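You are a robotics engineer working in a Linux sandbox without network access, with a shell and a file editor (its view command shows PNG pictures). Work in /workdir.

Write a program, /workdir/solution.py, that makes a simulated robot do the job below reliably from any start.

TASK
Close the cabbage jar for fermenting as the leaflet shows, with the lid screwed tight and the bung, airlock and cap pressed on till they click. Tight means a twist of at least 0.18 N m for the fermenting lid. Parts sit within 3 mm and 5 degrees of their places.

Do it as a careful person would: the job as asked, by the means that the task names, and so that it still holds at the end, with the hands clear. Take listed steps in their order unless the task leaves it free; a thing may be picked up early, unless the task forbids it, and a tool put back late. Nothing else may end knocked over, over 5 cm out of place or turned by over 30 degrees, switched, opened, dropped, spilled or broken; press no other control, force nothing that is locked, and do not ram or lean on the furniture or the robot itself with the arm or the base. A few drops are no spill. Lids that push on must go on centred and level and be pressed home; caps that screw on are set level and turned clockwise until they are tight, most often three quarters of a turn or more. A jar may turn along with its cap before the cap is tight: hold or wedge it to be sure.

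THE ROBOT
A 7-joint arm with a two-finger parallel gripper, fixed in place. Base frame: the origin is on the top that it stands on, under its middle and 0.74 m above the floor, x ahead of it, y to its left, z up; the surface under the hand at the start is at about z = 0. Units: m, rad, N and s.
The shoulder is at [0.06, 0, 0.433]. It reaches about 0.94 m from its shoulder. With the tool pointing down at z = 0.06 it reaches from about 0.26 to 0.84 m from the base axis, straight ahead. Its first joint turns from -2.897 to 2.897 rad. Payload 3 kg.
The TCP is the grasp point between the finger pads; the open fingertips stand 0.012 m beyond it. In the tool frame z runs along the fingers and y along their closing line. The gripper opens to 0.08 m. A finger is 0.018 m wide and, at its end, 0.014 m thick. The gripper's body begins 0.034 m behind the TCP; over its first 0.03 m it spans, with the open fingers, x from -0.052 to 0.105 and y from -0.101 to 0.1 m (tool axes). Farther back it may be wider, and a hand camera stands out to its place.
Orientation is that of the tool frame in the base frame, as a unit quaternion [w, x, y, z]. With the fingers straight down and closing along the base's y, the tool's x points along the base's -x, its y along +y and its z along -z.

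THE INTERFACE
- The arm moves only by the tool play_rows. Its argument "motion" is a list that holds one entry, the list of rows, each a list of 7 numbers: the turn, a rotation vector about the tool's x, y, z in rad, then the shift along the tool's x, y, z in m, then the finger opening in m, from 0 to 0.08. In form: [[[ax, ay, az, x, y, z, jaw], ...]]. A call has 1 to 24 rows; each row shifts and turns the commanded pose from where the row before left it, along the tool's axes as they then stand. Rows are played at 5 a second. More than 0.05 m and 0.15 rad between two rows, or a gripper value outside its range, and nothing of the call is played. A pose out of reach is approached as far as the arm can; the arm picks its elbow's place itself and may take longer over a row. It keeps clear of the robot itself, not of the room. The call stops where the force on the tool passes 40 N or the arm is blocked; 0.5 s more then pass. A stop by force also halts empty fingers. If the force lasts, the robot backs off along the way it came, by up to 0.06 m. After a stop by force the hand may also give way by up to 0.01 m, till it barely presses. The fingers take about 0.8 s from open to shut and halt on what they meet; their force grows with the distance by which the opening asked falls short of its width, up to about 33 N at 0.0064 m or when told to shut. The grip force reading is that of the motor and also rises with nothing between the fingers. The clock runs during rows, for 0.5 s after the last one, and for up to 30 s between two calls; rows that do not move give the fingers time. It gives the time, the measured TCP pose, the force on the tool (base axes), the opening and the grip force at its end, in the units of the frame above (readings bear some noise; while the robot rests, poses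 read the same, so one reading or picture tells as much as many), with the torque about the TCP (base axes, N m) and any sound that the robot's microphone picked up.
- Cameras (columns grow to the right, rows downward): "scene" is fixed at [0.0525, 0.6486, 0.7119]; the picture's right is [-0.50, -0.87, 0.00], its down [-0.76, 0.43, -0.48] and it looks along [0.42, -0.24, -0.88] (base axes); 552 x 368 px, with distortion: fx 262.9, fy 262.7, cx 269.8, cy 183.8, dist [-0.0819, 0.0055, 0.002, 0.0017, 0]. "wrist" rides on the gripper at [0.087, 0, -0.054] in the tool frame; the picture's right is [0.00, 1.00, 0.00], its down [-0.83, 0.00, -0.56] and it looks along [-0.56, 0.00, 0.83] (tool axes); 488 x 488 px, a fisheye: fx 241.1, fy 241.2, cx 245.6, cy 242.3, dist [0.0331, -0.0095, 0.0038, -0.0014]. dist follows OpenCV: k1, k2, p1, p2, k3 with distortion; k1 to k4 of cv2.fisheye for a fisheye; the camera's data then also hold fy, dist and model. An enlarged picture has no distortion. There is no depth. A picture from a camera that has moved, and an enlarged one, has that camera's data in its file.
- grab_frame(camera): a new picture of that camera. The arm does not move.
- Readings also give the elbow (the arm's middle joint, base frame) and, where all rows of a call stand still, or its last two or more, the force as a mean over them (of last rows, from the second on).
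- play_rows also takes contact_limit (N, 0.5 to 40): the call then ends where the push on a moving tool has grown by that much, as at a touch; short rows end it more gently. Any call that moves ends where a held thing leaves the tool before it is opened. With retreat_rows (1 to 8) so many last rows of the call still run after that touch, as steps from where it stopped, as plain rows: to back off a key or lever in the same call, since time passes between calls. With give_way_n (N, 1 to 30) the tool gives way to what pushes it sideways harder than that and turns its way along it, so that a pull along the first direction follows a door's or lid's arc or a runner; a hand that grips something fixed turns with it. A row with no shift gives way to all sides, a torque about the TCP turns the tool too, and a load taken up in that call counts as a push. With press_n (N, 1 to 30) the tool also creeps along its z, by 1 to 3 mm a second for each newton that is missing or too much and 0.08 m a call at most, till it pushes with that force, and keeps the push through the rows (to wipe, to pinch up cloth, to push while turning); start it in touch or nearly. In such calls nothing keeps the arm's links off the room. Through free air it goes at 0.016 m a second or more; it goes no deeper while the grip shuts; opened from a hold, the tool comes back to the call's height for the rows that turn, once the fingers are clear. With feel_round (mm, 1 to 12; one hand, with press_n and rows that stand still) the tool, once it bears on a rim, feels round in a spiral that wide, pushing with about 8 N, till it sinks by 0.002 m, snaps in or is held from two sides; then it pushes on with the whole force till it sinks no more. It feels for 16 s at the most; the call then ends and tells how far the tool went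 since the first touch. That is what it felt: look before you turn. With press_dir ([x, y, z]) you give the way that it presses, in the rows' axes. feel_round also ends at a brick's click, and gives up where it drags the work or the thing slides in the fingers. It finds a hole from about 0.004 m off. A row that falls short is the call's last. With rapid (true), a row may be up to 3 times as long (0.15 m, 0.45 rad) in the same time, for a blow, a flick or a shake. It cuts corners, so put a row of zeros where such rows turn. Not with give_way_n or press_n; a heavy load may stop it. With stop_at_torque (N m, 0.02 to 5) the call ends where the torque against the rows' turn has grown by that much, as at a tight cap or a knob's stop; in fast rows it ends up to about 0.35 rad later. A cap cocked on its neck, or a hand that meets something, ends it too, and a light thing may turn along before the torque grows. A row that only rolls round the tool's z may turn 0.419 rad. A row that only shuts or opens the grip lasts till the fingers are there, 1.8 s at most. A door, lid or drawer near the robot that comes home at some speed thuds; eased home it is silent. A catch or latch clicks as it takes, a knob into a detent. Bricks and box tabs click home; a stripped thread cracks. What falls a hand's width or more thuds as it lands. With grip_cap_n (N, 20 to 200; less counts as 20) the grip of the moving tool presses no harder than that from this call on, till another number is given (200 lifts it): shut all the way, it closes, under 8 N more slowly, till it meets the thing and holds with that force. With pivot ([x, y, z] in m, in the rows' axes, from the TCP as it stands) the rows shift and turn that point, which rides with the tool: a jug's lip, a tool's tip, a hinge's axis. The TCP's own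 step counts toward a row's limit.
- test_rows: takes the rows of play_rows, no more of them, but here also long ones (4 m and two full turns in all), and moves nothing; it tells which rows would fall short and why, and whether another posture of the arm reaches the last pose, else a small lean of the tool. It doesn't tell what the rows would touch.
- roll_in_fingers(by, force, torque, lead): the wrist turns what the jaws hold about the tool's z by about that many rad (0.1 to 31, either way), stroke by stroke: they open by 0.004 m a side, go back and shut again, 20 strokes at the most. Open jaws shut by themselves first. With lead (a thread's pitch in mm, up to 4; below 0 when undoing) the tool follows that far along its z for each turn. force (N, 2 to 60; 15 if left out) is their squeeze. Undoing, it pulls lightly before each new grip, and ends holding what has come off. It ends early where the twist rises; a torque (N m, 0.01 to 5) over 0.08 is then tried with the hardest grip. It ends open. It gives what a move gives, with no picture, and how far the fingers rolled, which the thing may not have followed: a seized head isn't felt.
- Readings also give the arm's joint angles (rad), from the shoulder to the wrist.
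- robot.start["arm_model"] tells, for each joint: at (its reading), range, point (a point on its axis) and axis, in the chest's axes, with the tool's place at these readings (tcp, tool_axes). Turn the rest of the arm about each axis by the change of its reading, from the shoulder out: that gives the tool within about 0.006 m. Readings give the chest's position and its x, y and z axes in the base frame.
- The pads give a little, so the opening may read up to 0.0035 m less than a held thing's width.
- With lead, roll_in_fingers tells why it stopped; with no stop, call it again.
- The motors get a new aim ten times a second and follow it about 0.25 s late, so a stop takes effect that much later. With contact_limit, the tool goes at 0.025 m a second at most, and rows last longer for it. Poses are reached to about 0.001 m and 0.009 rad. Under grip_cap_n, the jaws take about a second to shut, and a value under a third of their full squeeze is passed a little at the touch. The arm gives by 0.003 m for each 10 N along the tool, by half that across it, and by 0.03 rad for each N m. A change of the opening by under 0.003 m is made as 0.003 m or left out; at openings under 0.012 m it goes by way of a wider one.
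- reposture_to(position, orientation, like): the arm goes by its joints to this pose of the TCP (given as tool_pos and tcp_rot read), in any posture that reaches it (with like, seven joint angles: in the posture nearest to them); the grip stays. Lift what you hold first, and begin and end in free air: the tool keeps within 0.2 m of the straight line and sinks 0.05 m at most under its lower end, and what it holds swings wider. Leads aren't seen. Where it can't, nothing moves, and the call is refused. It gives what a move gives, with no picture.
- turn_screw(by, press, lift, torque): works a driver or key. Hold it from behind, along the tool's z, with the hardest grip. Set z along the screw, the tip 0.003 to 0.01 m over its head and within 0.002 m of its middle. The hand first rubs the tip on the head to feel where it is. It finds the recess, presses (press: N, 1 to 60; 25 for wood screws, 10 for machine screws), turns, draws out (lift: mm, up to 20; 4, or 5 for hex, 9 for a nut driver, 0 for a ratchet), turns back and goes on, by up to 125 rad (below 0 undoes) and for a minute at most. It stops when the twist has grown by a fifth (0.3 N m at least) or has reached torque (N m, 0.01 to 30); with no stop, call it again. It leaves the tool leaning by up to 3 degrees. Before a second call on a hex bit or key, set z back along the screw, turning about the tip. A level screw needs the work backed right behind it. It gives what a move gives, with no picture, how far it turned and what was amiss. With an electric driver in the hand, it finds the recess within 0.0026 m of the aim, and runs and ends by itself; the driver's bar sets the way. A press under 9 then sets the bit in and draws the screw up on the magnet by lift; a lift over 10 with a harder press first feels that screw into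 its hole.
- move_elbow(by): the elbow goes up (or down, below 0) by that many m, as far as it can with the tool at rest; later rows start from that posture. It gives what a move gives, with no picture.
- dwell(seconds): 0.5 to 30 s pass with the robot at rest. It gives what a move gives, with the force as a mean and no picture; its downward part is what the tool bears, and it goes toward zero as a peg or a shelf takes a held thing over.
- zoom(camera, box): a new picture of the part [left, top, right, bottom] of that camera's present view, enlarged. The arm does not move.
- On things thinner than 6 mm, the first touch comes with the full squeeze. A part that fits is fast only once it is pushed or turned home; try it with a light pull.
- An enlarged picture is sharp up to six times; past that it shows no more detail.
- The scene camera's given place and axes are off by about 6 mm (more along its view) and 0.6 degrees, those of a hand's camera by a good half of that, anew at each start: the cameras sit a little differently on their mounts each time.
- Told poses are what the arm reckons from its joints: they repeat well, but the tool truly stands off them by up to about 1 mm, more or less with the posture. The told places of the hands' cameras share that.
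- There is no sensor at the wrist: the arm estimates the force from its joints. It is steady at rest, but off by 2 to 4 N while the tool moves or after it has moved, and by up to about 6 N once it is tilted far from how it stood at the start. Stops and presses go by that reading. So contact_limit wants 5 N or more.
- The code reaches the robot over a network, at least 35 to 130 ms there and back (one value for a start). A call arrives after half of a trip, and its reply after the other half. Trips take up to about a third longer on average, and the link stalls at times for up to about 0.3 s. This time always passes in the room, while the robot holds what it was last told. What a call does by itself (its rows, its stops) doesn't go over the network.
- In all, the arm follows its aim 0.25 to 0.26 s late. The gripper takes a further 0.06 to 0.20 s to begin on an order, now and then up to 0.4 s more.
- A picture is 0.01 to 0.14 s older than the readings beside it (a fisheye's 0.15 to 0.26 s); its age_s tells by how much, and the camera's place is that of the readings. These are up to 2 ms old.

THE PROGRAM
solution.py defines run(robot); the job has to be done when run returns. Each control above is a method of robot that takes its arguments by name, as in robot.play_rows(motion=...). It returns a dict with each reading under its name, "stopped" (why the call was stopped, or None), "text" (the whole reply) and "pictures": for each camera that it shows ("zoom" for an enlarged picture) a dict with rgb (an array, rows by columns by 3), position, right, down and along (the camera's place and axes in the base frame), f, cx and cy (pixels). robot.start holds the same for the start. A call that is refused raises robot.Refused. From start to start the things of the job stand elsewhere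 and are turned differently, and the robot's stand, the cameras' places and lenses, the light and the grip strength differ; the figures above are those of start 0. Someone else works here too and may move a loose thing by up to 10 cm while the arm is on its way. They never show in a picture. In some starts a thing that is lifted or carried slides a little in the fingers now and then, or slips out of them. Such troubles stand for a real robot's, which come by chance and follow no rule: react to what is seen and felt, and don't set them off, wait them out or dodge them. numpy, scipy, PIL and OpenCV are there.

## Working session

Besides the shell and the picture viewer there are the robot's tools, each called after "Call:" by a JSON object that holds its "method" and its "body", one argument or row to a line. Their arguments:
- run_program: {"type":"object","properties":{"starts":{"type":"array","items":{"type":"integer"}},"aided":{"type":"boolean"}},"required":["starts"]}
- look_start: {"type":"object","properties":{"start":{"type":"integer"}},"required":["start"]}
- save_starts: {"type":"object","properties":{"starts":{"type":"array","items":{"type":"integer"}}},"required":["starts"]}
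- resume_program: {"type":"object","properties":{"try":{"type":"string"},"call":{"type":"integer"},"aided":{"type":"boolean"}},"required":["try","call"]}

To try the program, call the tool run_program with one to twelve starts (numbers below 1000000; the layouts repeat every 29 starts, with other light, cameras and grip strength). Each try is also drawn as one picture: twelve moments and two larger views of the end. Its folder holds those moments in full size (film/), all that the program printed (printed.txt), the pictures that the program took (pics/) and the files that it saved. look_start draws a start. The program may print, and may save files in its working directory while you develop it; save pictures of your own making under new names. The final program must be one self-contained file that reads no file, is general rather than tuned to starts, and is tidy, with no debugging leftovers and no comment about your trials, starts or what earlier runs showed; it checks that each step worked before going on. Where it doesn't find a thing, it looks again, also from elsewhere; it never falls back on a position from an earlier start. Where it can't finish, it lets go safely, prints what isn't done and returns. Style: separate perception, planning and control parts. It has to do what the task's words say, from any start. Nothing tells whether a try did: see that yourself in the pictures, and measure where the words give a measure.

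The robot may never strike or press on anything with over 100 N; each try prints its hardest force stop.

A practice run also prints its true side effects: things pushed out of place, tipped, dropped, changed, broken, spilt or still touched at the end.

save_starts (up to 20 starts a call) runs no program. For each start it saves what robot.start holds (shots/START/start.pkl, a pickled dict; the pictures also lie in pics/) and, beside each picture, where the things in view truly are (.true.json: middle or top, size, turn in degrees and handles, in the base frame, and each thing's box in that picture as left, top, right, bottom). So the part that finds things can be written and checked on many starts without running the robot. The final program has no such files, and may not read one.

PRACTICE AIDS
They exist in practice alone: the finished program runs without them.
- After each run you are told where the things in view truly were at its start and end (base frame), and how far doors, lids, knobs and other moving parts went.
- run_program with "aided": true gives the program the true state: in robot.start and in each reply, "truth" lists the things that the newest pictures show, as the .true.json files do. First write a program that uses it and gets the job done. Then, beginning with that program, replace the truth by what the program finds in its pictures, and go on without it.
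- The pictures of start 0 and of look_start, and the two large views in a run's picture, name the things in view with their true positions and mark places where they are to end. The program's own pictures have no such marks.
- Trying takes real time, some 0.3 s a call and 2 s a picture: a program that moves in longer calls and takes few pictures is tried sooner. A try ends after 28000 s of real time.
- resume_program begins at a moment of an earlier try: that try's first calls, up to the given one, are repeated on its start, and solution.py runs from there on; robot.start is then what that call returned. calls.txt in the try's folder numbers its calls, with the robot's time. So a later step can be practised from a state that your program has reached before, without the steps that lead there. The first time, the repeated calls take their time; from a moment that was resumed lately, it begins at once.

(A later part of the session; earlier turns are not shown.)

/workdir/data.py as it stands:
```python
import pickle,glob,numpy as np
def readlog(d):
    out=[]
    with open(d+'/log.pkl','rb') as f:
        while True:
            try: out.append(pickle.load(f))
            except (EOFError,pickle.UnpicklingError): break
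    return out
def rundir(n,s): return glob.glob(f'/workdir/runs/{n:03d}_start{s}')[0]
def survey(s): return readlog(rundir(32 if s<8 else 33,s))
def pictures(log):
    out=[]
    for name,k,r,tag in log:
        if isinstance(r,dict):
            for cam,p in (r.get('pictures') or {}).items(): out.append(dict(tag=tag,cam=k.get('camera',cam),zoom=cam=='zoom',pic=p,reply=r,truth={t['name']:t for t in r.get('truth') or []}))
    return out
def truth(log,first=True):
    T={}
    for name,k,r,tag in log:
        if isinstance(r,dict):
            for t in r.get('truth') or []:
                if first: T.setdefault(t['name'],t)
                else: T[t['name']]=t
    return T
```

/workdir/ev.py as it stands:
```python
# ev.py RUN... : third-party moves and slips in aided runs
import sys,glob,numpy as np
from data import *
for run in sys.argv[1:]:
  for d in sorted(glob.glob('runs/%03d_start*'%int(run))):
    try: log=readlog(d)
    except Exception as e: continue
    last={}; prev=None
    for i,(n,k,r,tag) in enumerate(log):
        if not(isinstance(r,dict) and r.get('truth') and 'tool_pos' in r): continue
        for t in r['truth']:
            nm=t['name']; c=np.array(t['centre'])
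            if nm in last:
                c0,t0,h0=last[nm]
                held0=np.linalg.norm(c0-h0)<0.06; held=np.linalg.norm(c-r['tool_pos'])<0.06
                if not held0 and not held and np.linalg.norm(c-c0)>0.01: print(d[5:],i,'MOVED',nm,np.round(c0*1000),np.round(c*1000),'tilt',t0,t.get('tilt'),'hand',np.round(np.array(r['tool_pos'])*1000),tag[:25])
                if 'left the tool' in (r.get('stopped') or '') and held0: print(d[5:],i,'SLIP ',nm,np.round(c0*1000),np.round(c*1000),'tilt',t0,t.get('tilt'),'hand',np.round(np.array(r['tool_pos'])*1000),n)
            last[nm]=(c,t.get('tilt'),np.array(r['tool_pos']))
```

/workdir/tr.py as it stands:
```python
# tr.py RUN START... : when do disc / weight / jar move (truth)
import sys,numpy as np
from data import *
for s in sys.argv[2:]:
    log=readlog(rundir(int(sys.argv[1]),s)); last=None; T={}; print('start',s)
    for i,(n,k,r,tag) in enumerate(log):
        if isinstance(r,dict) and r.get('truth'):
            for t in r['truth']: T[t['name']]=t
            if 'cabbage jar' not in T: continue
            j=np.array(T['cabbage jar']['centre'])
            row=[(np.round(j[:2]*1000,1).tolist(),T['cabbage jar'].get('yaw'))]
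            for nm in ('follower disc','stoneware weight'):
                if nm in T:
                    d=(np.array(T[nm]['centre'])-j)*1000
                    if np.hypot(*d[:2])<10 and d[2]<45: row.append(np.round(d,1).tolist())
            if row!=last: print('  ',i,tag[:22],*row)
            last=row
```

Call:
{"method": "run_program", "body": {
  "starts": [9,10,11,2],
  "aided": true
}}

```text
start 9: the program ran to its end; ended at 670 s after 392 calls; force stops 0; side effects: none; picture: runs/063_start9/film.png
truly, at the start (base frame, m): follower disc middle [0.537, 0.37, 0.025], turned 4.0 degrees; stoneware weight middle [0.556, 0.212, 0.02], turned 117.0 degrees; rim seal middle [0.726, 0.454, 0.006], turned -74.0 degrees; airlock bell middle [0.229, 0.016, 0.016], turned 22.0 degrees; fermenting lid middle [0.39, 0.235, 0.021], turned -76.0 degrees; rubber bung middle [0.339, 0.125, 0.011], turned -20.0 degrees; airlock middle [0.277, -0.277, 0.017], turned -50.0 degrees; airlock cap middle [0.391, -0.118, 0.008], turned -115.0 degrees
truly, at the end (base frame, m): follower disc middle [0.436, 0.074, 0.119], turned 28.0 degrees; stoneware weight middle [0.435, 0.074, 0.119], turned -98.0 degrees; airlock bell middle [0.437, 0.075, 0.218], turned 37.0 degrees; fermenting lid middle [0.435, 0.074, 0.151], turned -14.0 degrees; rubber bung middle [0.435, 0.074, 0.173], turned 71.0 degrees; airlock middle [0.436, 0.074, 0.207], turned 28.0 degrees; airlock cap middle [0.436, 0.074, 0.243], turned -130.0 degrees; cabbage jar middle [0.435, 0.074, 0.079], turned -140.0 degrees; leaflet middle [0.666, 0.001, 0.133], turned -145.0 degrees
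bung: it slipped out of the fingers
The jar is closed.

start 10: the program ran to its end; ended at 791 s after 482 calls; force stops 0; side effects: none; picture: runs/063_start10/film.png
truly, at the start (base frame, m): follower disc middle [0.085, 0.274, 0.025], turned -23.0 degrees; stoneware weight middle [0.053, 0.55, 0.02], turned -54.0 degrees; rim seal middle [0.228, 0.403, 0.006], turned -101.0 degrees; airlock bell middle [0.351, -0.003, 0.016], turned -9.0 degrees; fermenting lid middle [0.388, 0.474, 0.021], turned -147.0 degrees; rubber bung middle [0.297, -0.067, 0.011], turned 152.0 degrees; airlock middle [0.139, -0.254, 0.017], turned -41.0 degrees; airlock cap middle [0.278, 0.01, 0.008], turned -118.0 degrees
truly, at the end (base frame, m): follower disc middle [0.255, 0.159, 0.119], turned -65.0 degrees; stoneware weight middle [0.255, 0.159, 0.119], turned -111.0 degrees; airlock bell middle [0.255, 0.161, 0.218], turned 36.0 degrees; fermenting lid middle [0.255, 0.16, 0.151], turned -21.0 degrees; rubber bung middle [0.255, 0.16, 0.173], turned 159.0 degrees; airlock middle [0.255, 0.161, 0.207], turned 15.0 degrees; airlock cap middle [0.255, 0.161, 0.243], turned -148.0 degrees; cabbage jar middle [0.255, 0.16, 0.079], turned -95.0 degrees; leaflet middle [0.515, 0.165, 0.133], turned -98.0 degrees
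follower disc: it slipped out of the fingers
lid: the hand touched something as it turned
The jar is closed.

start 11: the program ran to its end; ended at 706 s after 417 calls; force stops 1, the hardest at 40 N; side effects: none; picture: runs/063_start11/film.png
truly, at the start (base frame, m): follower disc middle [0.892, 0.091, 0.025], turned 0.0 degrees; stoneware weight middle [0.655, -0.123, 0.02], turned -126.0 degrees; rim seal middle [0.617, 0.163, 0.006], turned 73.0 degrees; airlock bell middle [0.381, -0.05, 0.016], turned 82.0 degrees; fermenting lid middle [0.811, -0.059, 0.021], turned -142.0 degrees; rubber bung middle [0.472, 0.031, 0.011], turned -48.0 degrees; airlock middle [0.391, -0.195, 0.017], turned 26.0 degrees; airlock cap middle [0.316, -0.153, 0.008], turned 75.0 degrees; cabbage jar middle [0.51, -0.105, 0.079], turned -180.0 degrees
truly, at the end (base frame, m): follower disc middle [0.511, -0.105, 0.119], turned -179.0 degrees; stoneware weight middle [0.51, -0.105, 0.119], turned 93.0 degrees; airlock bell middle [0.511, -0.105, 0.218], turned 111.0 degrees; fermenting lid middle [0.51, -0.105, 0.151], turned 55.0 degrees; rubber bung middle [0.51, -0.105, 0.173], turned 139.0 degrees; airlock middle [0.511, -0.105, 0.207], turned -46.0 degrees; airlock cap middle [0.511, -0.105, 0.243], turned -46.0 degrees; cabbage jar middle [0.51, -0.105, 0.079], turned 175.0 degrees; leaflet middle [0.533, -0.386, 0.133], turned 167.0 degrees
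follower disc: it slipped out of the fingers
follower disc: the hand finds no clear way
The jar is closed.

start 2: the program ran to its end; ended at 734 s after 435 calls; force stops 2, the hardest at 44 N; side effects: none; picture: runs/063_start2/film.png
truly, at the start (base frame, m): follower disc middle [0.267, 0.198, 0.025], turned 116.0 degrees; stoneware weight middle [0.461, 0.13, 0.02], turned 91.0 degrees; rim seal middle [0.508, 0.396, 0.006], turned 141.0 degrees; airlock bell middle [0.236, 0.061, 0.016], turned 141.0 degrees; fermenting lid middle [0.684, 0.139, 0.021], turned 58.0 degrees; rubber bung middle [0.404, -0.094, 0.011], turned -161.0 degrees; airlock middle [0.449, -0.117, 0.017], turned 62.0 degrees; airlock cap middle [0.239, -0.223, 0.008], turned -160.0 degrees; cabbage jar middle [0.364, 0.004, 0.079], turned -135.0 degrees; leaflet middle [0.65, -0.168, 0.133], turned -130.0 degrees
truly, at the end (base frame, m): follower disc middle [0.364, 0.003, 0.119], turned -22.0 degrees; stoneware weight middle [0.364, 0.003, 0.119], turned -94.0 degrees; airlock bell middle [0.368, 0.003, 0.218], turned 141.0 degrees; fermenting lid middle [0.364, 0.004, 0.151], turned 138.0 degrees; rubber bung middle [0.364, 0.004, 0.173], turned -139.0 degrees; airlock middle [0.365, 0.004, 0.207], turned -10.0 degrees; airlock cap middle [0.366, 0.004, 0.243], turned 95.0 degrees; cabbage jar middle [0.364, 0.004, 0.079], turned -140.0 degrees; leaflet middle [0.65, -0.168, 0.133], turned -130.0 degrees
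The jar is closed.
```

```bash
cd /workdir && cat n.sh && python tr.py 63 9 10 11 2 && python ev.py 63 && grep -n -i "force" runs/063_start2/calls.txt | head; grep -n -i "stopped" runs/063_start2/calls.txt | head -20
```

```text
#!/bin/bash
# n.sh RUN START [pattern to drop]
grep -v -E "${3:-route \[cost 0.4[0-9] }" runs/$(printf %03d $1)_start$2/dev.txt | cut -c1-190
start 9
   4 route [cost 0.42 goal  ([435.0, 74.0], -135.0)
   52 at mouth [-0.39 -0.28  ([435.0, 74.0], -135.0) [0.0, 0.0, 41.0]
   53 lowered [0.61 0.32 0.3 ([435.0, 74.0], -135.0) [1.0, 0.0, 41.0]
   87 at mouth [0.17 0.13 50 ([435.0, 74.0], -135.0) [1.0, 0.0, 41.0] [0.0, 0.0, 43.0]
   88 at mouth [0.17 0.13 50 ([435.0, 74.0], -135.0) [1.0, 0.0, 41.0] [0.0, 0.0, 40.0]
   89 lowered [0.37 0.03 -0. ([435.0, 74.0], -135.0) [1.0, 0.0, 40.0] [0.0, 0.0, 40.0]
   158 at mouth [0.14 -0 23.6 ([434.0, 74.0], -135.0) [1.0, 0.0, 40.0] [0.0, -1.0, 40.0]
   159 lowered [-0.66 0.2 7.7 ([435.0, 74.0], -137.0) [1.0, 0.0, 40.0] [0.0, 0.0, 40.0]
   172 gripped again [-0.21 0 ([435.0, 75.0], -137.0) [1.0, -1.0, 40.0] [0.0, -1.0, 40.0]
   174 twist 0.3026 ([435.0, 74.0], -137.0) [1.0, 0.0, 40.0] [1.0, 0.0, 40.0]
   175 twist 0.9353 ([435.0, 74.0], -140.0) [1.0, 0.0, 40.0] [0.0, 0.0, 40.0]
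start 10
   14 route [cost 0.42 goal  ([255.0, 160.0], -90.0)
   70 at mouth [0.25 0.08 54 ([255.0, 160.0], -90.0) [-1.0, 0.0, 41.0]
   105 at mouth [-0.54 0.5 50 ([255.0, 160.0], -90.0) [-1.0, 0.0, 41.0] [-1.0, -1.0, 43.0]
   106 at mouth [-0.54 0.5 50 ([255.0, 160.0], -90.0) [-1.0, 0.0, 41.0] [-1.0, 0.0, 40.0]
   107 lowered [-0.54 0.2 -0. ([255.0, 160.0], -90.0) [-1.0, 0.0, 40.0] [-1.0, 0.0, 40.0]
   186 lowered [-0.77 0.22 7. ([256.0, 161.0], -91.0) [0.0, -1.0, 41.0] [-1.0, -1.0, 40.0]
   187 twist 1.054 ([256.0, 161.0], -91.0) [-1.0, -1.0, 40.0] [-1.0, -1.0, 40.0]
   193 gripped again [0.11 -0 ([256.0, 161.0], -91.0) [-1.0, 0.0, 40.0] [-1.0, -1.0, 40.0]
   194 twist 1.051 ([256.0, 161.0], -91.0) [-1.0, -1.0, 40.0] [-1.0, -1.0, 40.0]
   205 gripped again [0.79 0. ([256.0, 161.0], -91.0) [-1.0, 0.0, 41.0] [-1.0, 0.0, 40.0]
   206 twist 1.041 ([256.0, 161.0], -91.0) [-1.0, -1.0, 40.0] [-1.0, -1.0, 40.0]
   212 gripped again [-0.1 -0 ([256.0, 161.0], -91.0) [-1.0, 0.0, 40.0] [-1.0, -1.0, 40.0]
   213 twist 1.053 ([256.0, 161.0], -91.0) [-1.0, -1.0, 40.0] [-1.0, -1.0, 40.0]
   221 gripped again [0.24 0  ([256.0, 161.0], -91.0) [-1.0, 0.0, 40.0] [-1.0, -1.0, 40.0]
   222 twist 1.059 ([256.0, 161.0], -91.0) [-1.0, -1.0, 40.0] [-1.0, -1.0, 40.0]
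   241 twist 1.048 ([256.0, 160.0], -91.0) [-1.0, 0.0, 40.0] [-1.0, 0.0, 40.0]
   259 route [cost 2.17 goal  ([256.0, 161.0], -91.0) [-2.0, -1.0, 40.0] [-2.0, -1.0, 40.0]
   260 gripped lid ([255.0, 160.0], -91.0) [-1.0, 0.0, 40.0] [-1.0, 0.0, 40.0]
   270 settled [0.37 0.09 -0. ([256.0, 160.0], -91.0) [0.0, 0.0, 41.0] [0.0, 0.0, 40.0]
   271 gripped again [0.25 -0 ([255.0, 160.0], -95.0) [0.0, 0.0, 40.0] [0.0, 0.0, 40.0]
   325 gripped again [-0.41 - ([255.0, 160.0], -95.0) [0.0, 0.0, 40.0] [0.0, -1.0, 40.0]
   398 route [cost 1.83 goal  ([255.0, 160.0], -95.0) [0.0, -1.0, 40.0] [0.0, -1.0, 40.0]
   400 pressed 10 ([255.0, 160.0], -95.0) [0.0, 0.0, 40.0] [0.0, -1.0, 40.0]
   401 pressed 15 ([255.0, 160.0], -95.0) [0.0, 0.0, 40.0] [0.0, 0.0, 40.0]
   402 pressed 20 ([255.0, 160.0], -95.0) [0.0, 0.0, 40.0] [0.0, -1.0, 40.0]
   403 eased [0.37 0.13 -1.03 ([255.0, 160.0], -95.0) [0.0, -1.0, 40.0] [0.0, -1.0, 40.0]
   471 lowered [0.24 0.12 2.1 ([255.0, 160.0], -95.0) [0.0, 0.0, 40.0] [0.0, -1.0, 40.0]
   472 pressed 10 ([255.0, 160.0], -95.0) [0.0, 0.0, 40.0] [0.0, 0.0, 40.0]
   473 pressed 15 ([255.0, 160.0], -95.0) [0.0, -1.0, 40.0] [0.0, -1.0, 40.0]
start 11
   0  ([510.0, -105.0], -180.0)
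   80 at mouth [0.96 -0.3 56 ([510.0, -105.0], 180.0) [1.0, 0.0, 41.0]
   81 lowered [1.56 0.3 0.41 ([510.0, -105.0], -180.0) [1.0, 0.0, 41.0]
   115 at mouth [0.35 0.37 50 ([510.0, -105.0], -180.0) [1.0, 0.0, 41.0] [0.0, 0.0, 44.0]
   116 at mouth [0.35 0.37 50 ([510.0, -105.0], -180.0) [1.0, 0.0, 41.0] [0.0, 0.0, 40.0]
   117 lowered [0.45 0.07 -0. ([510.0, -105.0], -180.0) [1.0, 0.0, 40.0] [0.0, 0.0, 40.0]
   187 at mouth [0.1 -0.81 23 ([510.0, -105.0], 180.0) [1.0, 0.0, 40.0] [0.0, 0.0, 40.0]
   188 lowered [-0.3 0.29 7.5 ([510.0, -105.0], 180.0) [1.0, 0.0, 41.0] [1.0, 0.0, 40.0]
   189 twist 2.353 ([510.0, -105.0], 180.0) [1.0, 0.0, 40.0] [0.0, 0.0, 40.0]
   190 twist 2.35 ([510.0, -105.0], 179.0) [1.0, 0.0, 40.0] [0.0, 0.0, 40.0]
   201 gripped again [-0.33 - ([510.0, -105.0], 179.0) [1.0, 0.0, 40.0] [1.0, 0.0, 40.0]
   202 twist 2.349 ([510.0, -105.0], 175.0) [1.0, 0.0, 40.0] [0.0, 0.0, 40.0]
   241 pressed 15 ([510.0, -105.0], 175.0) [1.0, 0.0, 40.0] [0.0, -1.0, 40.0]
   242 pressed 20 ([510.0, -105.0], 175.0) [1.0, 0.0, 40.0] [1.0, -1.0, 40.0]
   243 pressed 25 ([510.0, -105.0], 175.0) [1.0, 0.0, 40.0] [0.0, -1.0, 40.0]
   250 settled [0.17 -0.07 0. ([510.0, -105.0], 175.0) [1.0, 0.0, 40.0] [0.0, 0.0, 40.0]
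start 2
   0  ([364.0, 4.0], -135.0)
   52 at mouth [-0.8 0.28 54 ([364.0, 4.0], -135.0) [0.0, -1.0, 41.0]
   87 at mouth [-0.4 -0.16 5 ([364.0, 4.0], -135.0) [0.0, -1.0, 41.0] [0.0, -1.0, 43.0]
   88 at mouth [-0.4 -0.16 5 ([364.0, 4.0], -135.0) [0.0, -1.0, 41.0] [0.0, -1.0, 40.0]
   89 lowered [-0.3 0.14 -0. ([364.0, 4.0], -135.0) [0.0, -1.0, 40.0] [0.0, -1.0, 40.0]
   181 at mouth [-0.25 -0.45  ([364.0, 3.0], -134.0) [0.0, -1.0, 40.0] [0.0, 0.0, 40.0]
   182 lowered [-0.15 -0.15 8 ([364.0, 3.0], -135.0) [0.0, -1.0, 40.0] [0.0, 0.0, 40.0]
   183 twist 2.356 ([364.0, 3.0], -137.0) [0.0, -1.0, 40.0] [0.0, 0.0, 40.0]
   184 twist 2.344 ([364.0, 3.0], -137.0) [0.0, -1.0, 41.0] [0.0, 0.0, 40.0]
   185 twist 0.542 ([364.0, 3.0], -137.0) [0.0, -1.0, 40.0] [0.0, 0.0, 40.0]
   191 settled [-0.29 -0.07 - ([364.0, 3.0], -137.0) [0.0, 0.0, 40.0] [0.0, 0.0, 40.0]
   192 gripped again [-0.38 - ([364.0, 2.0], -136.0) [0.0, 0.0, 40.0] [0.0, 0.0, 40.0]
   193 twist 2.353 ([364.0, 4.0], -140.0) [0.0, -1.0, 41.0] [-1.0, -1.0, 40.0]
   194 twist 1.347 ([364.0, 3.0], -139.0) [0.0, 0.0, 40.0] [0.0, 0.0, 40.0]
   195 twist 0.4261 ([364.0, 4.0], -140.0) [0.0, -1.0, 40.0] [0.0, -1.0, 40.0]
063_start10 38 SLIP  follower disc [ 85. 274.  25.] [ 86. 281.  25.] tilt 0 0 hand [ 85. 286.  95.] play_rows
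063_start10 293 SLIP  rubber bung [297. -67.  11.] [297. -66.  11.] tilt 0 0 hand [297. -66.  26.] play_rows
063_start11 41 SLIP  follower disc [871.  85. 325.] [722. 223.  25.] tilt 0 0 hand [722. 156. 388.] reposture_to
063_start2 149 MOVED fermenting lid [684. 139.  21.] [707. 129.  21.] tilt 0 0 hand [683. 138.  95.] route [cost 0.82 goal [68
063_start2 150 MOVED fermenting lid [707. 129.  21.] [773. 101.  21.] tilt 0 0 hand [683. 138.  95.] route [cost 0.82 goal [68
063_start2 164 MOVED kraut mixing bowl [955. 163.  63.] [964. 166.  69.] tilt 0 10 hand [773. 102.  75.] correction 0.002493
063_start2 168 MOVED kraut mixing bowl [958. 170.  80.] [993. 182.  63.] tilt 30 0 hand [773. 102.  95.] gripped lid
063_start2 216 SLIP  rubber bung [404. -94.  11.] [404. -95.  11.] tilt 0 0 hand [404. -94.  27.] play_rows
063_start2 216 SLIP  airlock [ 449. -117.   17.] [ 449. -117.   17.] tilt 90 90 hand [404. -94.  27.] play_rows
063_start9 198 SLIP  rubber bung [339. 125.  11.] [339. 125.  21.] tilt 0 0 hand [339. 124.  35.] play_rows
```

```bash
cd /workdir && ./n.sh 63 2 "route|correction" | cut -c1-170 | tail -120
```

```text
  . 25 calibrated 3 6 [np.float64(0.1420130543976686), np.float64(0.1453778990509471)]
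  . 25 neck <e0.69 c0.00 s1.00> (-0.2 0.2 -0.8 | 0.0 0.0 57.3)
  . 25 holder (364.8 3.1 -0.1 | 0.0 0.0 57.3) [0.0008 0.0016 0.0034 0.0027 -0.0073 0.0028]
  . 25 located follower disc <e0.85 c1.00 s1.00> (267.5 196.5 0.0 | 0.0 0.0 57.3) 1
  . 25 located weight <e0.91 c0.68 s1.00> (460.7 128.9 0.0 | 0.0 0.0 57.3) 1
  . 25 located rim seal <e0.87 c0.97 s1.00> (507.8 395.2 0.0 | 0.0 0.0 57.3) 1
  . 25 located lid <e0.92 c0.32 s1.00> (683.8 138.4 0.0 | 0.0 0.0 57.3) 1
  . 25 located bung <e0.93 c0.85 s1.00> (403.4 -94.8 -0.0 | 0.0 0.0 57.3) 1
  . 25 located airlock <e0.76 c0.56 s1.00> (467.1 -82.4 17.0 | -27.1 -50.5 0.0) 2
  . 25 located bell <e0.99 c0.94 s0.57> (234.5 61.4 -0.0 | 0.0 0.0 57.3) 2
  . 25 located cap <e0.93 c0.76 s0.95> (239.0 -223.9 0.0 | 0.0 0.0 57.3) 1
  . 25 ===== follower disc
  . 33 close look follower disc <e0.91 c0.93 s1.00> 0.0<e0.91 c0.93 s1.00>
  . 37 gripped follower disc 0.0115 41.3 [0.0004 -0.0002 -0.0002]
  . 45 in hand follower disc <e0.84 c0.81 s0.82> shift [-0.55 0.12 -0.19] turn [-0 0.27 0]
  . 49 at mouth [-0.8 0.28 54.98] 0.003241
  . 52 lowered [0 0.18 0.38] [-0.2, -0.4, 0.6] False
  . 61 neck <e0.54 c0.00 s1.00> (-0.2 0.3 -0.4 | 0.0 0.0 57.3)
  . 61 on jar follower disc <e0.81 c0.93 s1.00> (0.1 -0.7 -0.5 | -0.0 0.0 57.3)
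  . 61 ===== weight
  . 69 close look weight <e0.89 c0.65 s1.00> 0.0<e0.89 c0.65 s1.00>
  . 73 gripped weight 0.0265 42.1 [-0.0006 -0.0001 0.0006]
  . 81 in hand weight <e0.94 c0.47 s0.82> shift [0.38 -0.01 -0.05] turn [0.27 0.01 -0]
  . 85 at mouth [-0.4 -0.16 50.05] 0.005164
  . 88 lowered [-0.3 0.14 -0.45] [-0.9, 0.4, -1.5] False
  . 97 neck <e0.52 c0.00 s1.00> (-0.1 0.2 -0.1 | 0.0 0.0 57.3)
  . 97 on jar weight <e0.89 c0.75 s1.00> (-0.1 -0.5 -0.3 | 0.0 0.0 57.3)
  . 97 ===== rim seal
  . 105 close look rim seal <e0.98 c0.97 s1.00> 0.0<e0.98 c0.97 s1.00> 3.1<e0.60 c0.97 s1.00>
  . 109 gripped rim seal 0.0085 42.5 [0.0001 -0.0001 0.0007]
  . 117 in hand rim seal <e0.91 c0.96 s0.71> shift [-0.21 -0.53 0.13] turn [0.06 0.4 0.11]
  . 121 at mouth [-0.21 -0.08 10.85] 0.002566
  . 122 lowered [0.19 0.02 8.35] [-0.2, 0.7, -1.7] False
  . 123 lowered [0.09 0.02 8.25] [-0.7, 0.7, -1.1] False
  . 127 in hand rim seal <e0.91 c0.94 s0.74> shift [0.05 0.02 -0.11] turn [-0.16 0.17 -0]
  . 131 at mouth [-0.46 0.11 10.61] 0.009597
  . 132 lowered [0.24 0.01 7.11] [0.5, 1.7, 1.0] False
  . 133 lowered [0.34 0.21 0.71] [0.4, 0.2, -0.7] False
  . 142 on jar rim seal <e0.87 c0.94 s1.00> (0.3 -0.2 0.2 | 0.3 -0.1 57.3)
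  . 142 ===== lid
  . 151 close look lid <e0.03 c0.01 s1.00>
  . 155 located lid <e0.95 c0.29 s1.00> (772.2 99.6 0.0 | 0.0 0.0 57.3) 1
  . 163 close look lid <e0.90 c0.69 s1.00> 0.0<e0.90 c0.69 s1.00>
  . 167 gripped lid 0.0435 42.3 [0.0001 -0.0006 0.0001]
  . 176 in hand lid <e0.88 c0.47 s0.91> shift [0.42 0.19 -0.31] turn [-0.08 0.29 0]
  . 180 at mouth [-0.25 -0.45 23.56] 0.002598
  . 181 lowered [-0.15 -0.15 8.96] [1.0, -1.9, -1.7] False
  . 182 twist 2.356 False 6.765 [0.03, 0.19, -0.05] 0.043
  . 183 twist 2.344 False 4.762 [-0.41, 0.01, 0.09] 0.043
  . 184 twist 0.542 False 4.463 [-0.45, -0.07, -0.08] 0.043
  . 189 in hand lid <e0.95 c0.49 s0.89> shift [-1.43 -0.78 1.52] turn [-0.14 0.28 0]
  . 190 settled [-0.29 -0.07 -0.31]
  . 191 gripped again [-0.38 -0.51 -0.41] 0.043 42.2 [1.6, 7.1, -0.5]
  . 192 twist 2.353 False 1.618 [-0.69, -0.57, -0.19] 0.043
  . 193 twist 1.347 True -0.4813 [-1.23, 0.25, -0.33] 0.0432
  . 194 twist 0.4261 True -1.285 [-0.47, 0.31, -0.25] 0.043
  . 195 twist 0.2865 True -1.784 [0.15, -0.17, -0.09] 0.043
  . 204 on jar lid <e0.90 c0.81 s1.00> (-0.1 0.2 -0.2 | -0.2 0.1 57.3)
  . 204 ===== bung
  . 212 close look bung <e0.85 c0.84 s1.00> 0.0<e0.85 c0.84 s1.00> 1.1<e0.34 c0.79 s1.00> 1.1<e0.36 c0.79 s1.00> 1.6<e0.39 c0.63 s1.00>
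  . 217 gripped bung 0.0216 2.4 [0.0006 -0.0006 -0.0002]
  . 225 in hand bung <e0.70 c0.90 s0.82> shift [0.03 0.12 -0.63] turn [0.09 0.34 -0.03]
  . 229 at mouth [-0.17 -0.36 12.41] 0.004742
  . 232 pressed 10 [-0.04 0.45 0.11] [-2.9, 0.6, 10.2] False
  . 233 pressed 15 [-0.04 0.45 0.11] [-2.3, -1.6, 13.3] False
  . 234 pressed 20 [0.06 0.45 0.01] [-3.7, -0.4, 20.2] False
  . 235 pressed 25 [0.06 0.35 0.01] [-5.7, -1.2, 24.6] False
  . 236 pressed 30 [0.16 0.35 -0.09] [-7.0, 0.6, 31.7] False
  . 237 eased [-0.44 0.15 0.41] [1.4, -2.6, -0.6]
  . 237 lowered [-0.37 0.04 0.41] [1.4, -2.6, -0.6] False
  . 241 in hand bung <e0.74 c0.72 s1.00> shift [0.55 0.52 3.5] turn [-0.08 -0.21 0.03]
  . 242 settled [-0.22 0.04 -0.04]
  . 243 gripped again [-0.08 -0.13 -0.09] 0.0235 0 [-0.4, 1.3, 0.1]
  . 244 turned -0.2 [0.33 -0.06 0.11] [-1.9, 0.3, -2.1] 0.3 False
  . 245 turned -0.4 [0.34 -0.1 0.01] [-0.4, 0.2, -0.1] 0.1 False
  . 246 turned -0.6 [-0.77 0.36 0.01] [-2.3, -0.6, -0.8] 0 False
  . 247 turned -0.8 [-0.09 0.02 0.21] [-2.0, 0.6, -1.5] 8.8 True
  . 248 eased [-0.09 0.02 0.21] [-1.7, 0.7, -1.5]
  . 257 on jar bung <e0.89 c0.97 s1.00> (0.1 0.1 0.1 | 0.3 -0.4 57.3)
  . 257 ===== airlock
  . 265 close look airlock <e0.91 c0.35 s1.00> 1.6<e0.91 c0.35 s1.00> 1.6<e0.91 c0.35 s1.00>
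  . 269 gripped airlock 0.0329 25.3 [0 0.0004 -0.0001]
  . 288 close look airlock <e0.97 c0.48 s1.00> 1.6<e0.97 c0.48 s1.00> 1.6<e0.97 c0.48 s1.00>
  . 298 close look airlock <e0.94 c0.27 s1.00> 1.6<e0.94 c0.27 s1.00> 1.6<e0.94 c0.27 s1.00>
  . 302 gripped airlock 0.0324 24.7 [-0.0005 -0.0007 -0.0004]
  . 321 close look airlock <e0.97 c0.47 s1.00> 1.6<e0.97 c0.47 s1.00> 1.6<e0.97 c0.47 s1.00>
  . 325 gripped airlock 0.0334 29 [0 0.0004 -0.0003]
  . 333 in hand airlock <e0.81 c0.58 s0.82> shift [0.94 0.03 -0.14] turn [0.14 0.37 -0.15]
  . 337 at mouth [-0.18 0.17 19.4] 0.004899
  . 338 lowered [0.02 0.27 1.3] [-3.4, 1.0, -1.7] False
  . 349 gripped airlock 0.0336 33.5 [-0.0004 0.0002 -0.0008]
  . 350 pressed 10 [0.17 -0.25 -0.97] [-5.1, 0.4, 9.6] False
  . 351 pressed 15 [0.37 -0.25 -1.07] [-6.6, 0.5, 15.0] False
  . 352 pressed 20 [0.07 0.45 -2.07] [-7.6, 0.5, 18.1] True
  . 353 eased [-0.13 0.55 -1.97] [-2.7, -0.2, 4.5]
  . 362 on jar airlock <e0.88 c0.57 s1.00> (-0.1 -0.0 -0.1 | 0.9 0.1 57.3)
  . 362 ===== bell
  . 370 close look bell <e0.94 c0.98 s1.00> 0.0<e0.95 c0.98 s1.00> 3.1<e0.70 c0.83 s1.00>
  . 374 gripped bell 0.0219 24.6 [-0.0006 -0.001 0.0002]
  . 383 in hand bell <e0.87 c0.79 s0.86> shift [-0.47 0.18 -0.07] turn [0.12 -0.31 0.04]
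  . 387 at mouth [0.22 -0.06 22.78] 0.004314
  . 388 lowered [0.62 0.24 0.18] [-2.6, 1.3, 0.5] False
  . 397 on jar bell <e0.72 c0.31 s1.00> (1.9 -0.8 0.2 | 0.7 0.7 57.3)
  . 397 on jar, wider bell <e0.72 c0.31 s1.00> (1.9 -0.8 0.2 | 0.7 0.7 57.3)
  . 397 ===== cap
  . 406 close look cap <e0.87 c0.73 s1.00> 0.0<e0.87 c0.73 s1.00> 3.1<e0.58 c0.61 s1.00>
  . 410 gripped cap 0.0389 41.1 [0.0002 -0.0006 -0.0003]
  . 418 in hand cap <e0.90 c0.71 s0.91> shift [-0.22 0.14 -0.91] turn [0.38 0.22 -0]
  . 422 at mouth [-0.02 0.05 13.29] 0.002549
  . 423 lowered [0.48 0.15 1.89] [-1.5, 0.7, 0.2] False
  . 424 pressed 10 [0.95 0.26 1.38] [-3.7, 0.8, 10.4] False
  . 425 pressed 15 [0.35 0.56 0.28] [-5.4, 0.0, 15.0] True
  . 426 eased [0.05 0.56 0.38] [-2.0, -0.7, 0.4]
  . 435 on jar cap <e0.92 c0.80 s1.00> (-0.2 0.1 0.2 | 0.3 0.8 57.3)
The jar is closed.
  . 435 cpu 83.39
```

```bash
cd /workdir && cat src/31_plan.py
```

```text
@dataclass
class Route:
    """A way down to a goal at one orientation: from top, at carrying height, by way of near."""
    goal: Pose
    lead: np.ndarray            # from the goal to near
    opening: float              # of the fingers
    cost: float = 0.0
    twist: float = 0.0          # the hand can turn this far clockwise about the upright at the goal
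    direct: bool = True         # a part taken this way can go on the jar without a new grip
    gap: float = 0.0            # between the hand at the goal and the nearest obstacle
    rise: np.ndarray = None     # from near to top
    posture: np.ndarray = None  # the joint angles at top

    @property
    def near(self):
        return self.goal + self.lead

    @property
    def top(self):
        return self.near + self.rise

    def stations(self):
        """Poses along the way, from the far end of the twist up to the top."""
        return ([self.goal.turned(-Z * angle) for angle in np.linspace(self.twist, 0, 1 + int(2.2 * abs(self.twist)))[:-1]]
                + [self.goal + self.lead * share for share in (0, 0.33, 0.67, 1)]
                + [self.near + self.rise * share for share in (0.15, 0.3, 0.5, 0.75, 1)])


@functools.lru_cache
def hand_points(opening):
    return np.concatenate([solid.skin(0.012) for solid in HAND_BODY]
                          + [solid.skin(0.005) for solid in fingers(opening)])


def load_points(part, hold):
    """Points on a held part, in the tool frame; hold is the tool's pose in the part's frame."""
    return hold.local(np.concatenate([solid.skin(0.008) for solid in part.shape.solids]))


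def clearance(points, solids):
    """The least distance from some points to some solids, counted up to 0.05."""
    middle = (points.min(0) + points.max(0)) / 2
    reach = norm(points - middle).max() + 0.05
    return min([0.05] + [solid.distance(points).min() for solid in solids if solid.distance(middle) < reach])


def slant_of(hold):
    """The tilt of the hand on a part that stands upright; positive with the camera lifted."""
    return np.arctan2(hold.R[2, 0], -hold.R[2, 2])


def fingertip_drop(tilt):
    return 0.012 * np.cos(tilt) + 0.009 * abs(np.sin(tilt))


def hand_drop(tilt):
    """How far below the TCP the lowest point of the tilted hand is."""
    x, _, z = hand_points(0.08).T
    return (np.multiply.outer(np.cos(tilt), z) - np.multiply.outer(np.sin(tilt), x)).max(-1)


YAWS = np.arange(24) * np.pi / 12
TILTS = (0.0, 0.1, -0.1, 0.2, -0.2, 0.3, -0.3, 0.4, -0.4, 0.52, -0.52, 0.7, -0.7, 0.85, 1.0)
RELEASE_TILTS = np.arange(-0.7, 1.41, 0.02)
RELEASE_HEIGHTS = np.maximum(hand_drop(RELEASE_TILTS) + 0.003, 0.1 - WRIST * np.cos(RELEASE_TILTS))  # hand and wrist


@functools.lru_cache
def standing_grips(part):
    """Grips on an upright part: the tool's pose in the part's frame, the opening on the way, and a cost."""
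    return [(Pose(R=turn(Z * yaw)) @ Pose((0, offset, height), hand_down(0.0, tilt)),
             part.width + 0.016, 0.8 * abs(tilt))
            for yaw, tilt, offset in itertools.product(YAWS, TILTS, {part.offset, -part.offset})
            for height in [max(part.grip, part.floor + fingertip_drop(tilt) + 0.001)]]


@functools.lru_cache
def any_grips(part, lean, fine=False):
    """The same for a part at any lean; best across its axis, else askew. The fine choice is for tight corners."""
    yaws = np.arange(72) * np.pi / 36 if fine else YAWS
    tilts = np.arange(-0.5, 1.35, 0.1) if fine else (-0.52, -0.43, -0.35, -0.18, 0, 0.18, 0.35, 0.6, 0.7, 0.8, 0.9, 1)
    pose, grips = part.resting(np.zeros(3), lean), []
    skin = pose @ np.concatenate([solid.skin(0.002) for solid in part.shape.solids])
    for yaw, tilt, along, offset in itertools.product(
            yaws, tilts, (part.grip, 0.67 * part.height, 0.5 * part.height, 0.15 * part.height), {part.offset, -part.offset}):
        skew = abs(np.sin(yaw) * np.sin(lean))
        if skew > 0.1 and (tilt > 0.65 or along == part.grip) and not fine:
            continue
        tool = Pose(pose @ (Z * along), hand_down(yaw, tilt)) @ Pose(Y * offset)
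        lowest = hand_drop(tilt) + 0.0035 + 0.021 * (part is AIRLOCK and skew > 0.9)
        tool = tool.at_height(max(tool.p[2], lowest))
        x, y, z = tool.local(skin).T
        between = y[(abs(x) < 0.01) & (z < 0.013) & (abs(y) < 0.05)]
        on_pads = y[(abs(x) < 0.008) & (abs(z) < 0.007) & (abs(y) < 0.05)]
        if len(on_pads) and 0.9 * part.width < np.ptp(between) < min(0.071, np.ptp(on_pads) / 0.85):
            grips.append((pose.inverse() @ tool @ Pose(Y * (between.min() + between.max()) / 2),
                          round(min(np.ptp(between) + 0.015, 0.08), 3),
                          0.4 * abs(tilt) + 2.5 * skew ** 2 + 20 * abs(along - 0.65 * part.height)))
    return grips


@dataclass
class Release:
    """How a held part is let go on the table."""
    rank: int       # of the rest that it then takes, among the part's rests
    risk: float     # 0 if it is set right into that rest, 1 if it only just falls into it
    tilt: float     # of the hand
    height: float   # of the TCP


def best_release(part, hold):
    """The release that brings a held part into the best rest that the tilt of the hand allows."""
    up = np.stack([np.sin(RELEASE_TILTS), 0 * RELEASE_TILTS, -np.cos(RELEASE_TILTS)], 1)
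    held = hold.inverse()
    leans = np.arccos(np.clip(up @ held.axis, -1, 1))
    touching = part.foot_height(leans) - up @ held.p
    heights = np.maximum(touching, RELEASE_HEIGHTS)
    for rank, (lean, tolerance) in enumerate(part.rests):
        risks = (abs(leans - lean) / tolerance) ** 2 + ((heights - touching) / 0.012) ** 2
        i = (risks + 0.01 * abs(RELEASE_TILTS)).argmin()
        if risks[i] < 1 or rank == len(part.rests) - 1:
            return Release(rank, risks[i], RELEASE_TILTS[i], heights[i])


def settled(part, pose):
    """The pose that a part comes to rest in when it is let go."""
    lean, _ = min(part.rests, key=lambda rest: abs(pose.lean - rest[0]) / rest[1])
    return part.resting(flat(part.middle(pose)), lean, bearing(pose.axis) * (not is_round(lean)))


class Planner:
    """Chooses how the hand gets to things without touching anything else."""

    CARRY_HEIGHT = 0.33
    LEAST_GAP = 0.002
    SHOULDER_ROOM = 0.285  # the wrist stays this far from the shoulder
    NEW_GRIP_COST = 2.5

    def __init__(self, kinematics, world):
        self.kinematics, self.world = kinematics, world
        self.jar_routes = {}  # the best route to the jar for each kind of hold
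        self.mishaps = []  # goals of routes on which something went wrong

    def routes(self, wishes, avoid, graze=(), load=np.zeros((0, 3))):
        """Yields the routes among wishes that the arm can take, best first.

        Hand and load keep well clear of the solids in avoid; the hand may pass close to graze.
        """
        doubt, passed = self.world.table.doubt_reader(), []
        for route in wishes:
            points = route.goal @ hand_points(route.opening)
            if points[:, 2].min() < self.LEAST_GAP or clearance(points, graze) < self.LEAST_GAP / 2:
                continue
            route.gap = clearance(points, avoid)
            if route.gap >= self.LEAST_GAP:
                route.cost += 0.016 / (route.gap + 0.003) + 6 * doubt(points).mean()
                route.cost += sum(np.all(np.less(route.goal.gap(goal), (0.04, 0.6))) for goal in self.mishaps)
                passed += self._rises(route, np.r_[hand_points(route.opening), load])
        tight = []
        for route, postures in self._reachable(passed):
            hand, gap = hand_points(route.opening), self._arm_gap(postures)
            if gap > 0 and all(clearance(pose @ np.r_[hand, load], avoid) >= self.LEAST_GAP
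                               and clearance(pose @ hand, graze) >= self.LEAST_GAP / 2 for pose in route.stations()):
                if gap > 0.01:
                    yield route
                else:
                    tight.append(route)
        yield from tight

    def _rises(self, route, points):
        """The route with its ways up to carrying height, out or in to where the wrist is at ease."""
        lift = self.CARRY_HEIGHT - (route.near @ points)[:, 2].min()
        if lift <= 0:
            return [replace(route, rise=np.zeros(3))]
        wrist = flat(route.near.p - WRIST * route.near.axis - self.kinematics.foot)
        shift = np.clip(norm(wrist), 0.345, 0.74) - norm(wrist)
        ways = [(1, 0)] + [(1.8, 0), (2.2, 0.8), (2.2, -0.8)] * bool(shift > 0.03)
        return [replace(route, cost=route.cost + 0.2 * (stretch - 1),
                        rise=Z * lift + stretch * shift * heading(bearing(wrist) + swing)) for stretch, swing in ways]

    def _reachable(self, routes):
        """The routes that some posture can follow all the way, with those postures, best first."""
        if not routes:
            return []
        swivels = np.repeat((0.0, 0.7, -0.7), len(routes))
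        stations = [route.stations() for route in routes] * 3
        places = np.array([[pose.p for pose in poses] for poses in stations])
        axes = np.array([[pose.R for pose in poses] for poses in stations])
        postures = np.zeros((*places.shape[:2], 7))
        alive = np.arange(len(places))
        q = self.kinematics.seeds(places[:, 0], axes[:, 0], swivels)
        for k in range(places.shape[1]):
            solved, reached = self.kinematics.solve(places[alive, k], axes[alive, k], q, 25 if k else 40)
            reached &= (abs(solved - q).max(1) < 0.8) | (k == 0)
            alive, q = alive[reached], solved[reached]
            postures[alive, k] = q
        found = []
        for i in alive:
            route, path = routes[i % len(routes)], self.kinematics.facing_forward(postures[i])
            slack = self.kinematics.slack(path).min()
            if slack > 0.03:
                cost = route.cost + 0.06 / min(slack, 0.5) + 0.4 * abs(path[:, 2]).max()
                found.append((replace(route, cost=cost, posture=path[-1]), path))
        return sorted(found, key=lambda entry: entry[0].cost)

    def _arm_gap(self, postures):
        """How far the elbow, forearm and wrist keep from the things in the room and from the shoulder."""
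        joints, axes, tcp, tool = self.kinematics.chain(postures)
        elbow, wrist, flange = joints[:, 3], joints[:, 4], joints[:, 6]
        solids = [solid for solid in self.world.screens() if solid not in PEDESTAL]
        balls = [(elbow + share * (wrist - elbow), 0.085) for share in (0.25, 0.5, 0.75, 1)]
        balls += [(joints[:, 2], 0.11), (elbow, 0.11)]
        balls += [(wrist + 0.085 * axes[:, 5] - back * axes[:, 4], 0.068) for back in (0, 0.1)]
        balls += [(flange - back * axes[:, 6], 0.055) for back in (0.06, 0.12)]
        gaps = [np.minimum(distance(solids, centres), centres[:, 2]).min() - radius for centres, radius in balls]
        return min(*gaps, norm(tcp - WRIST * tool[:, :, 2] - joints[:, 0]).min() - self.SHOULDER_ROOM)

    def transit(self, start, end, points):
        """Hops (pose, posture) from one posture to another that keep the arm and points of the tool clear."""
        def gaps(q):
            return np.array([clearance(self.kinematics.pose(q) @ points, self.world.screens()), self._arm_gap(q)])

        needed = 0.7 * np.min([(0.036, 0.01), gaps(start), gaps(end)], 0) - (0, 0.015)
        height = max(self.kinematics.pose(q).p[2] for q in (start, end))
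        middle = self.kinematics.pose((start + end) / 2).at_height(height)
        outward = unit(flat(middle.p - self.kinematics.foot))
        for lift, shift in ((0, 0), (0.04, 0), (0.04, 0.1), (0.04, -0.1), (0.14, 0.05), (0.1, 0.2)):
            via, reached = self.kinematics.solve(middle.p + Z * lift + outward * shift, middle.R, (start + end) / 2)
            legs = [(start, via[0]), (via[0], end)] if lift else [(start, end)]
            way = (q for leg in legs for q in np.linspace(*leg, 12)[1:])
            if (reached[0] or not lift) and all((gaps(q) > needed).all() for q in way):
                hops = [q for a, b in legs for q in np.linspace(a, b, 2 + int(abs(b - a)[:6].max() / 1.1))[1:]]
                return [(self.kinematics.pose(q), q) for q in hops]
        return None

    def _outlooks(self, wishes):
        """Routes to poses from which to take a picture, given as (pose, cost)."""
        routes = [Route(pose, np.zeros(3), 0.08, cost) for pose, cost in wishes]
        return self.routes(routes, self.world.obstacles() + self.world.jar())

    def over_table(self, azimuth, radius, inward=False):
        """Outlooks over a stretch of the table, looking away from the robot or back at it."""
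        yaw, tilt = (azimuth + 0.5, -0.1) if inward else (azimuth + np.pi, 0.22)
        place = self.kinematics.foot + Z * 0.4
        return self._outlooks([(Pose(place + heading(azimuth) * (radius + shift), hand_down(yaw + swing, tilt)),
                                10 * abs(shift) + abs(swing))
                               for shift in (0, 0.08, -0.06) for swing in (0, -1.0)])

    def over_jar(self, side):
        """Outlooks that see the jar across a corner of its holder; side counts quarter turns."""
        away = flat(self.world.holder.p - self.kinematics.foot)
        corner = bearing(self.world.holder.R[:, 0]) + np.pi / 4
        corner += np.pi / 2 * np.round(wrap(bearing(-away) + 0.1 - corner) / (np.pi / 2))
        place = self.world.holder.p + Z * (self.CARRY_HEIGHT + 0.013)
        return self._outlooks([(Pose(place + unit(away) * shift, hand_down(corner + side * np.pi / 2)), 12 * shift)
                               for shift in np.arange(0, 0.17, 0.02)])

    def to_jar(self, part, hold):
        """Routes that bring a held part to its seat."""
        seat = self.world.seat(part) + Z * part.drop
        lead = Z * (part.mouth + 0.016 - seat.p[2])
        for twist in part.twist:
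            wishes = [Route(seat @ Pose(R=turn(Z * yaw)) @ hold, lead, part.width + part.ease, twist=twist)
                      for yaw in YAWS]
            yield from self.routes(wishes, self.world.obstacles(but=part), self.world.jar(), load_points(part, hold))

    def to_part(self, part, pose, regrips=np.inf):
        """Routes to grip a loose part, best those that let it go straight on the jar.
        Grips that would need more than the given number of new grips are left out."""
        grips = any_grips(part, round(pose.lean, 3)) if pose.lean > 0.3 else standing_grips(part)
        rated = [(grip, self._hold_cost(part, grip[0])) for grip in grips]
        return self._to_grips(part, pose, [entry for entry in rated if entry[1] < self.NEW_GRIP_COST * (regrips + 1)])

    def to_cornered(self, part, pose):
        """Routes to any grip that gets a part out of a tight corner."""
        grips = any_grips(part, round(pose.lean, 3), fine=True)
        yield from self._to_grips(part, pose, [(grip, self._regrip_cost(part, grip[0])) for grip in grips])

    def _to_grips(self, part, pose, rated_grips):
        wishes, screens = [], self.world.screens()
        for (hold, opening, cost), hold_cost in rated_grips:
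            goal = pose @ hold
            route = Route(goal, -0.055 * goal.axis, opening, cost + hold_cost, direct=hold_cost < self.NEW_GRIP_COST)
            eye = route.near @ CAMERA.p
            route.cost += 1.5 * any(solid.hides(part.middle(pose), eye) for solid in screens)
            wishes.append(route)
        avoid, graze = self.world.obstacles(but=part), part.shape.at(pose)
        (graze if part.spot(pose)[2] > 0.12 else avoid).extend(self.world.jar())
        return self.routes(wishes, avoid, graze)

    @staticmethod
    def _kind(part, hold):
        return part, round(slant_of(hold), 2), *(hold.p @ hold.R * (1, 0, 1)).round(3)

    def rule_out(self, part, hold):
        """Notes that the arm found no way to the jar with this kind of hold."""
        self.jar_routes[self._kind(part, hold)] = None

    def _hold_cost(self, part, hold):
        """How awkward it is to get a part on the jar when it is held this way."""
        off_best = abs(slant_of(hold) - part.slant)
        if abs(hold.R[2, 1]) < 0.05 and off_best < (0.25 if part.slant else 0.45) and hold.p[2] > part.grip - 0.002:
            kind = self._kind(part, hold)
            if kind not in self.jar_routes:
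                self.jar_routes[kind] = next(self.to_jar(part, hold), None)
            if self.jar_routes[kind]:
                return min(4 * off_best + 0.5 * self.jar_routes[kind].cost, self.NEW_GRIP_COST - 0.5)
        return self._regrip_cost(part, hold)

    def _regrip_cost(self, part, hold):
        release = best_release(part, hold)
        return self.NEW_GRIP_COST * (1 + release.rank + 0.8 * release.risk)

    def to_fitted(self, part, pose):
        """Routes to take a new grip from above on a part that stands on the jar."""
        lead = Z * max(0.045, part.mouth + 0.016 - part.seat)
        for twist in part.twist:
            wishes = [Route(pose @ hold, lead, part.width + part.ease, 5 * cost, twist)
                      for hold, _, cost in standing_grips(part) if hold.lean > np.pi - 0.45]
            yield from self.routes(wishes, self.world.obstacles(but=part), self.world.jar())

    def to_table(self, part, hold, opening):
        """Routes that set a held part down on bare wood, as nearly upright as can be,
        at a place where it can then be gripped better."""
        release, others = best_release(part, hold), self.world.obstacles(but=part) + self.world.jar()
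        spots = np.array([flat(self.world.holder.p) + reach * heading(yaw)
                          for reach in (0.17, 0.22, 0.27, 0.32) for yaw in YAWS])
        room = np.minimum(self.world.table.room(spots) + 0.03, distance(others, spots + Z * 0.02))
        costs = 8 * abs(norm(spots - self.kinematics.foot) - 0.5) - 20 * np.minimum(room, 0.14)
        for spot in spots[[i for i in np.argsort(costs) if room[i] > part.radius + 0.04][:6]]:
            goals = [Pose(spot + Z * release.height, hand_down(yaw, release.tilt)) for yaw in YAWS]
            goals = [goal + flat(spot - part.middle(goal @ hold.inverse())) for goal in goals]
            wishes, found = [Route(goal, 0.015 * Z - 0.04 * goal.axis, opening) for goal in goals], []
            for route in self.routes(wishes, others, (), load_points(part, hold)):
                rest = settled(part, route.goal @ hold.inverse())
                if all(route.goal is not other.goal for other, _ in found):
                    found.append((route, next(self.to_part(part, rest, release.rank), None)))
                if is_round(rest.lean):
                    break
            found = [(route.cost + again.cost, route) for route, again in found if again]
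            yield from (route for _, route in sorted(found, key=lambda entry: entry[0])[:3])
```

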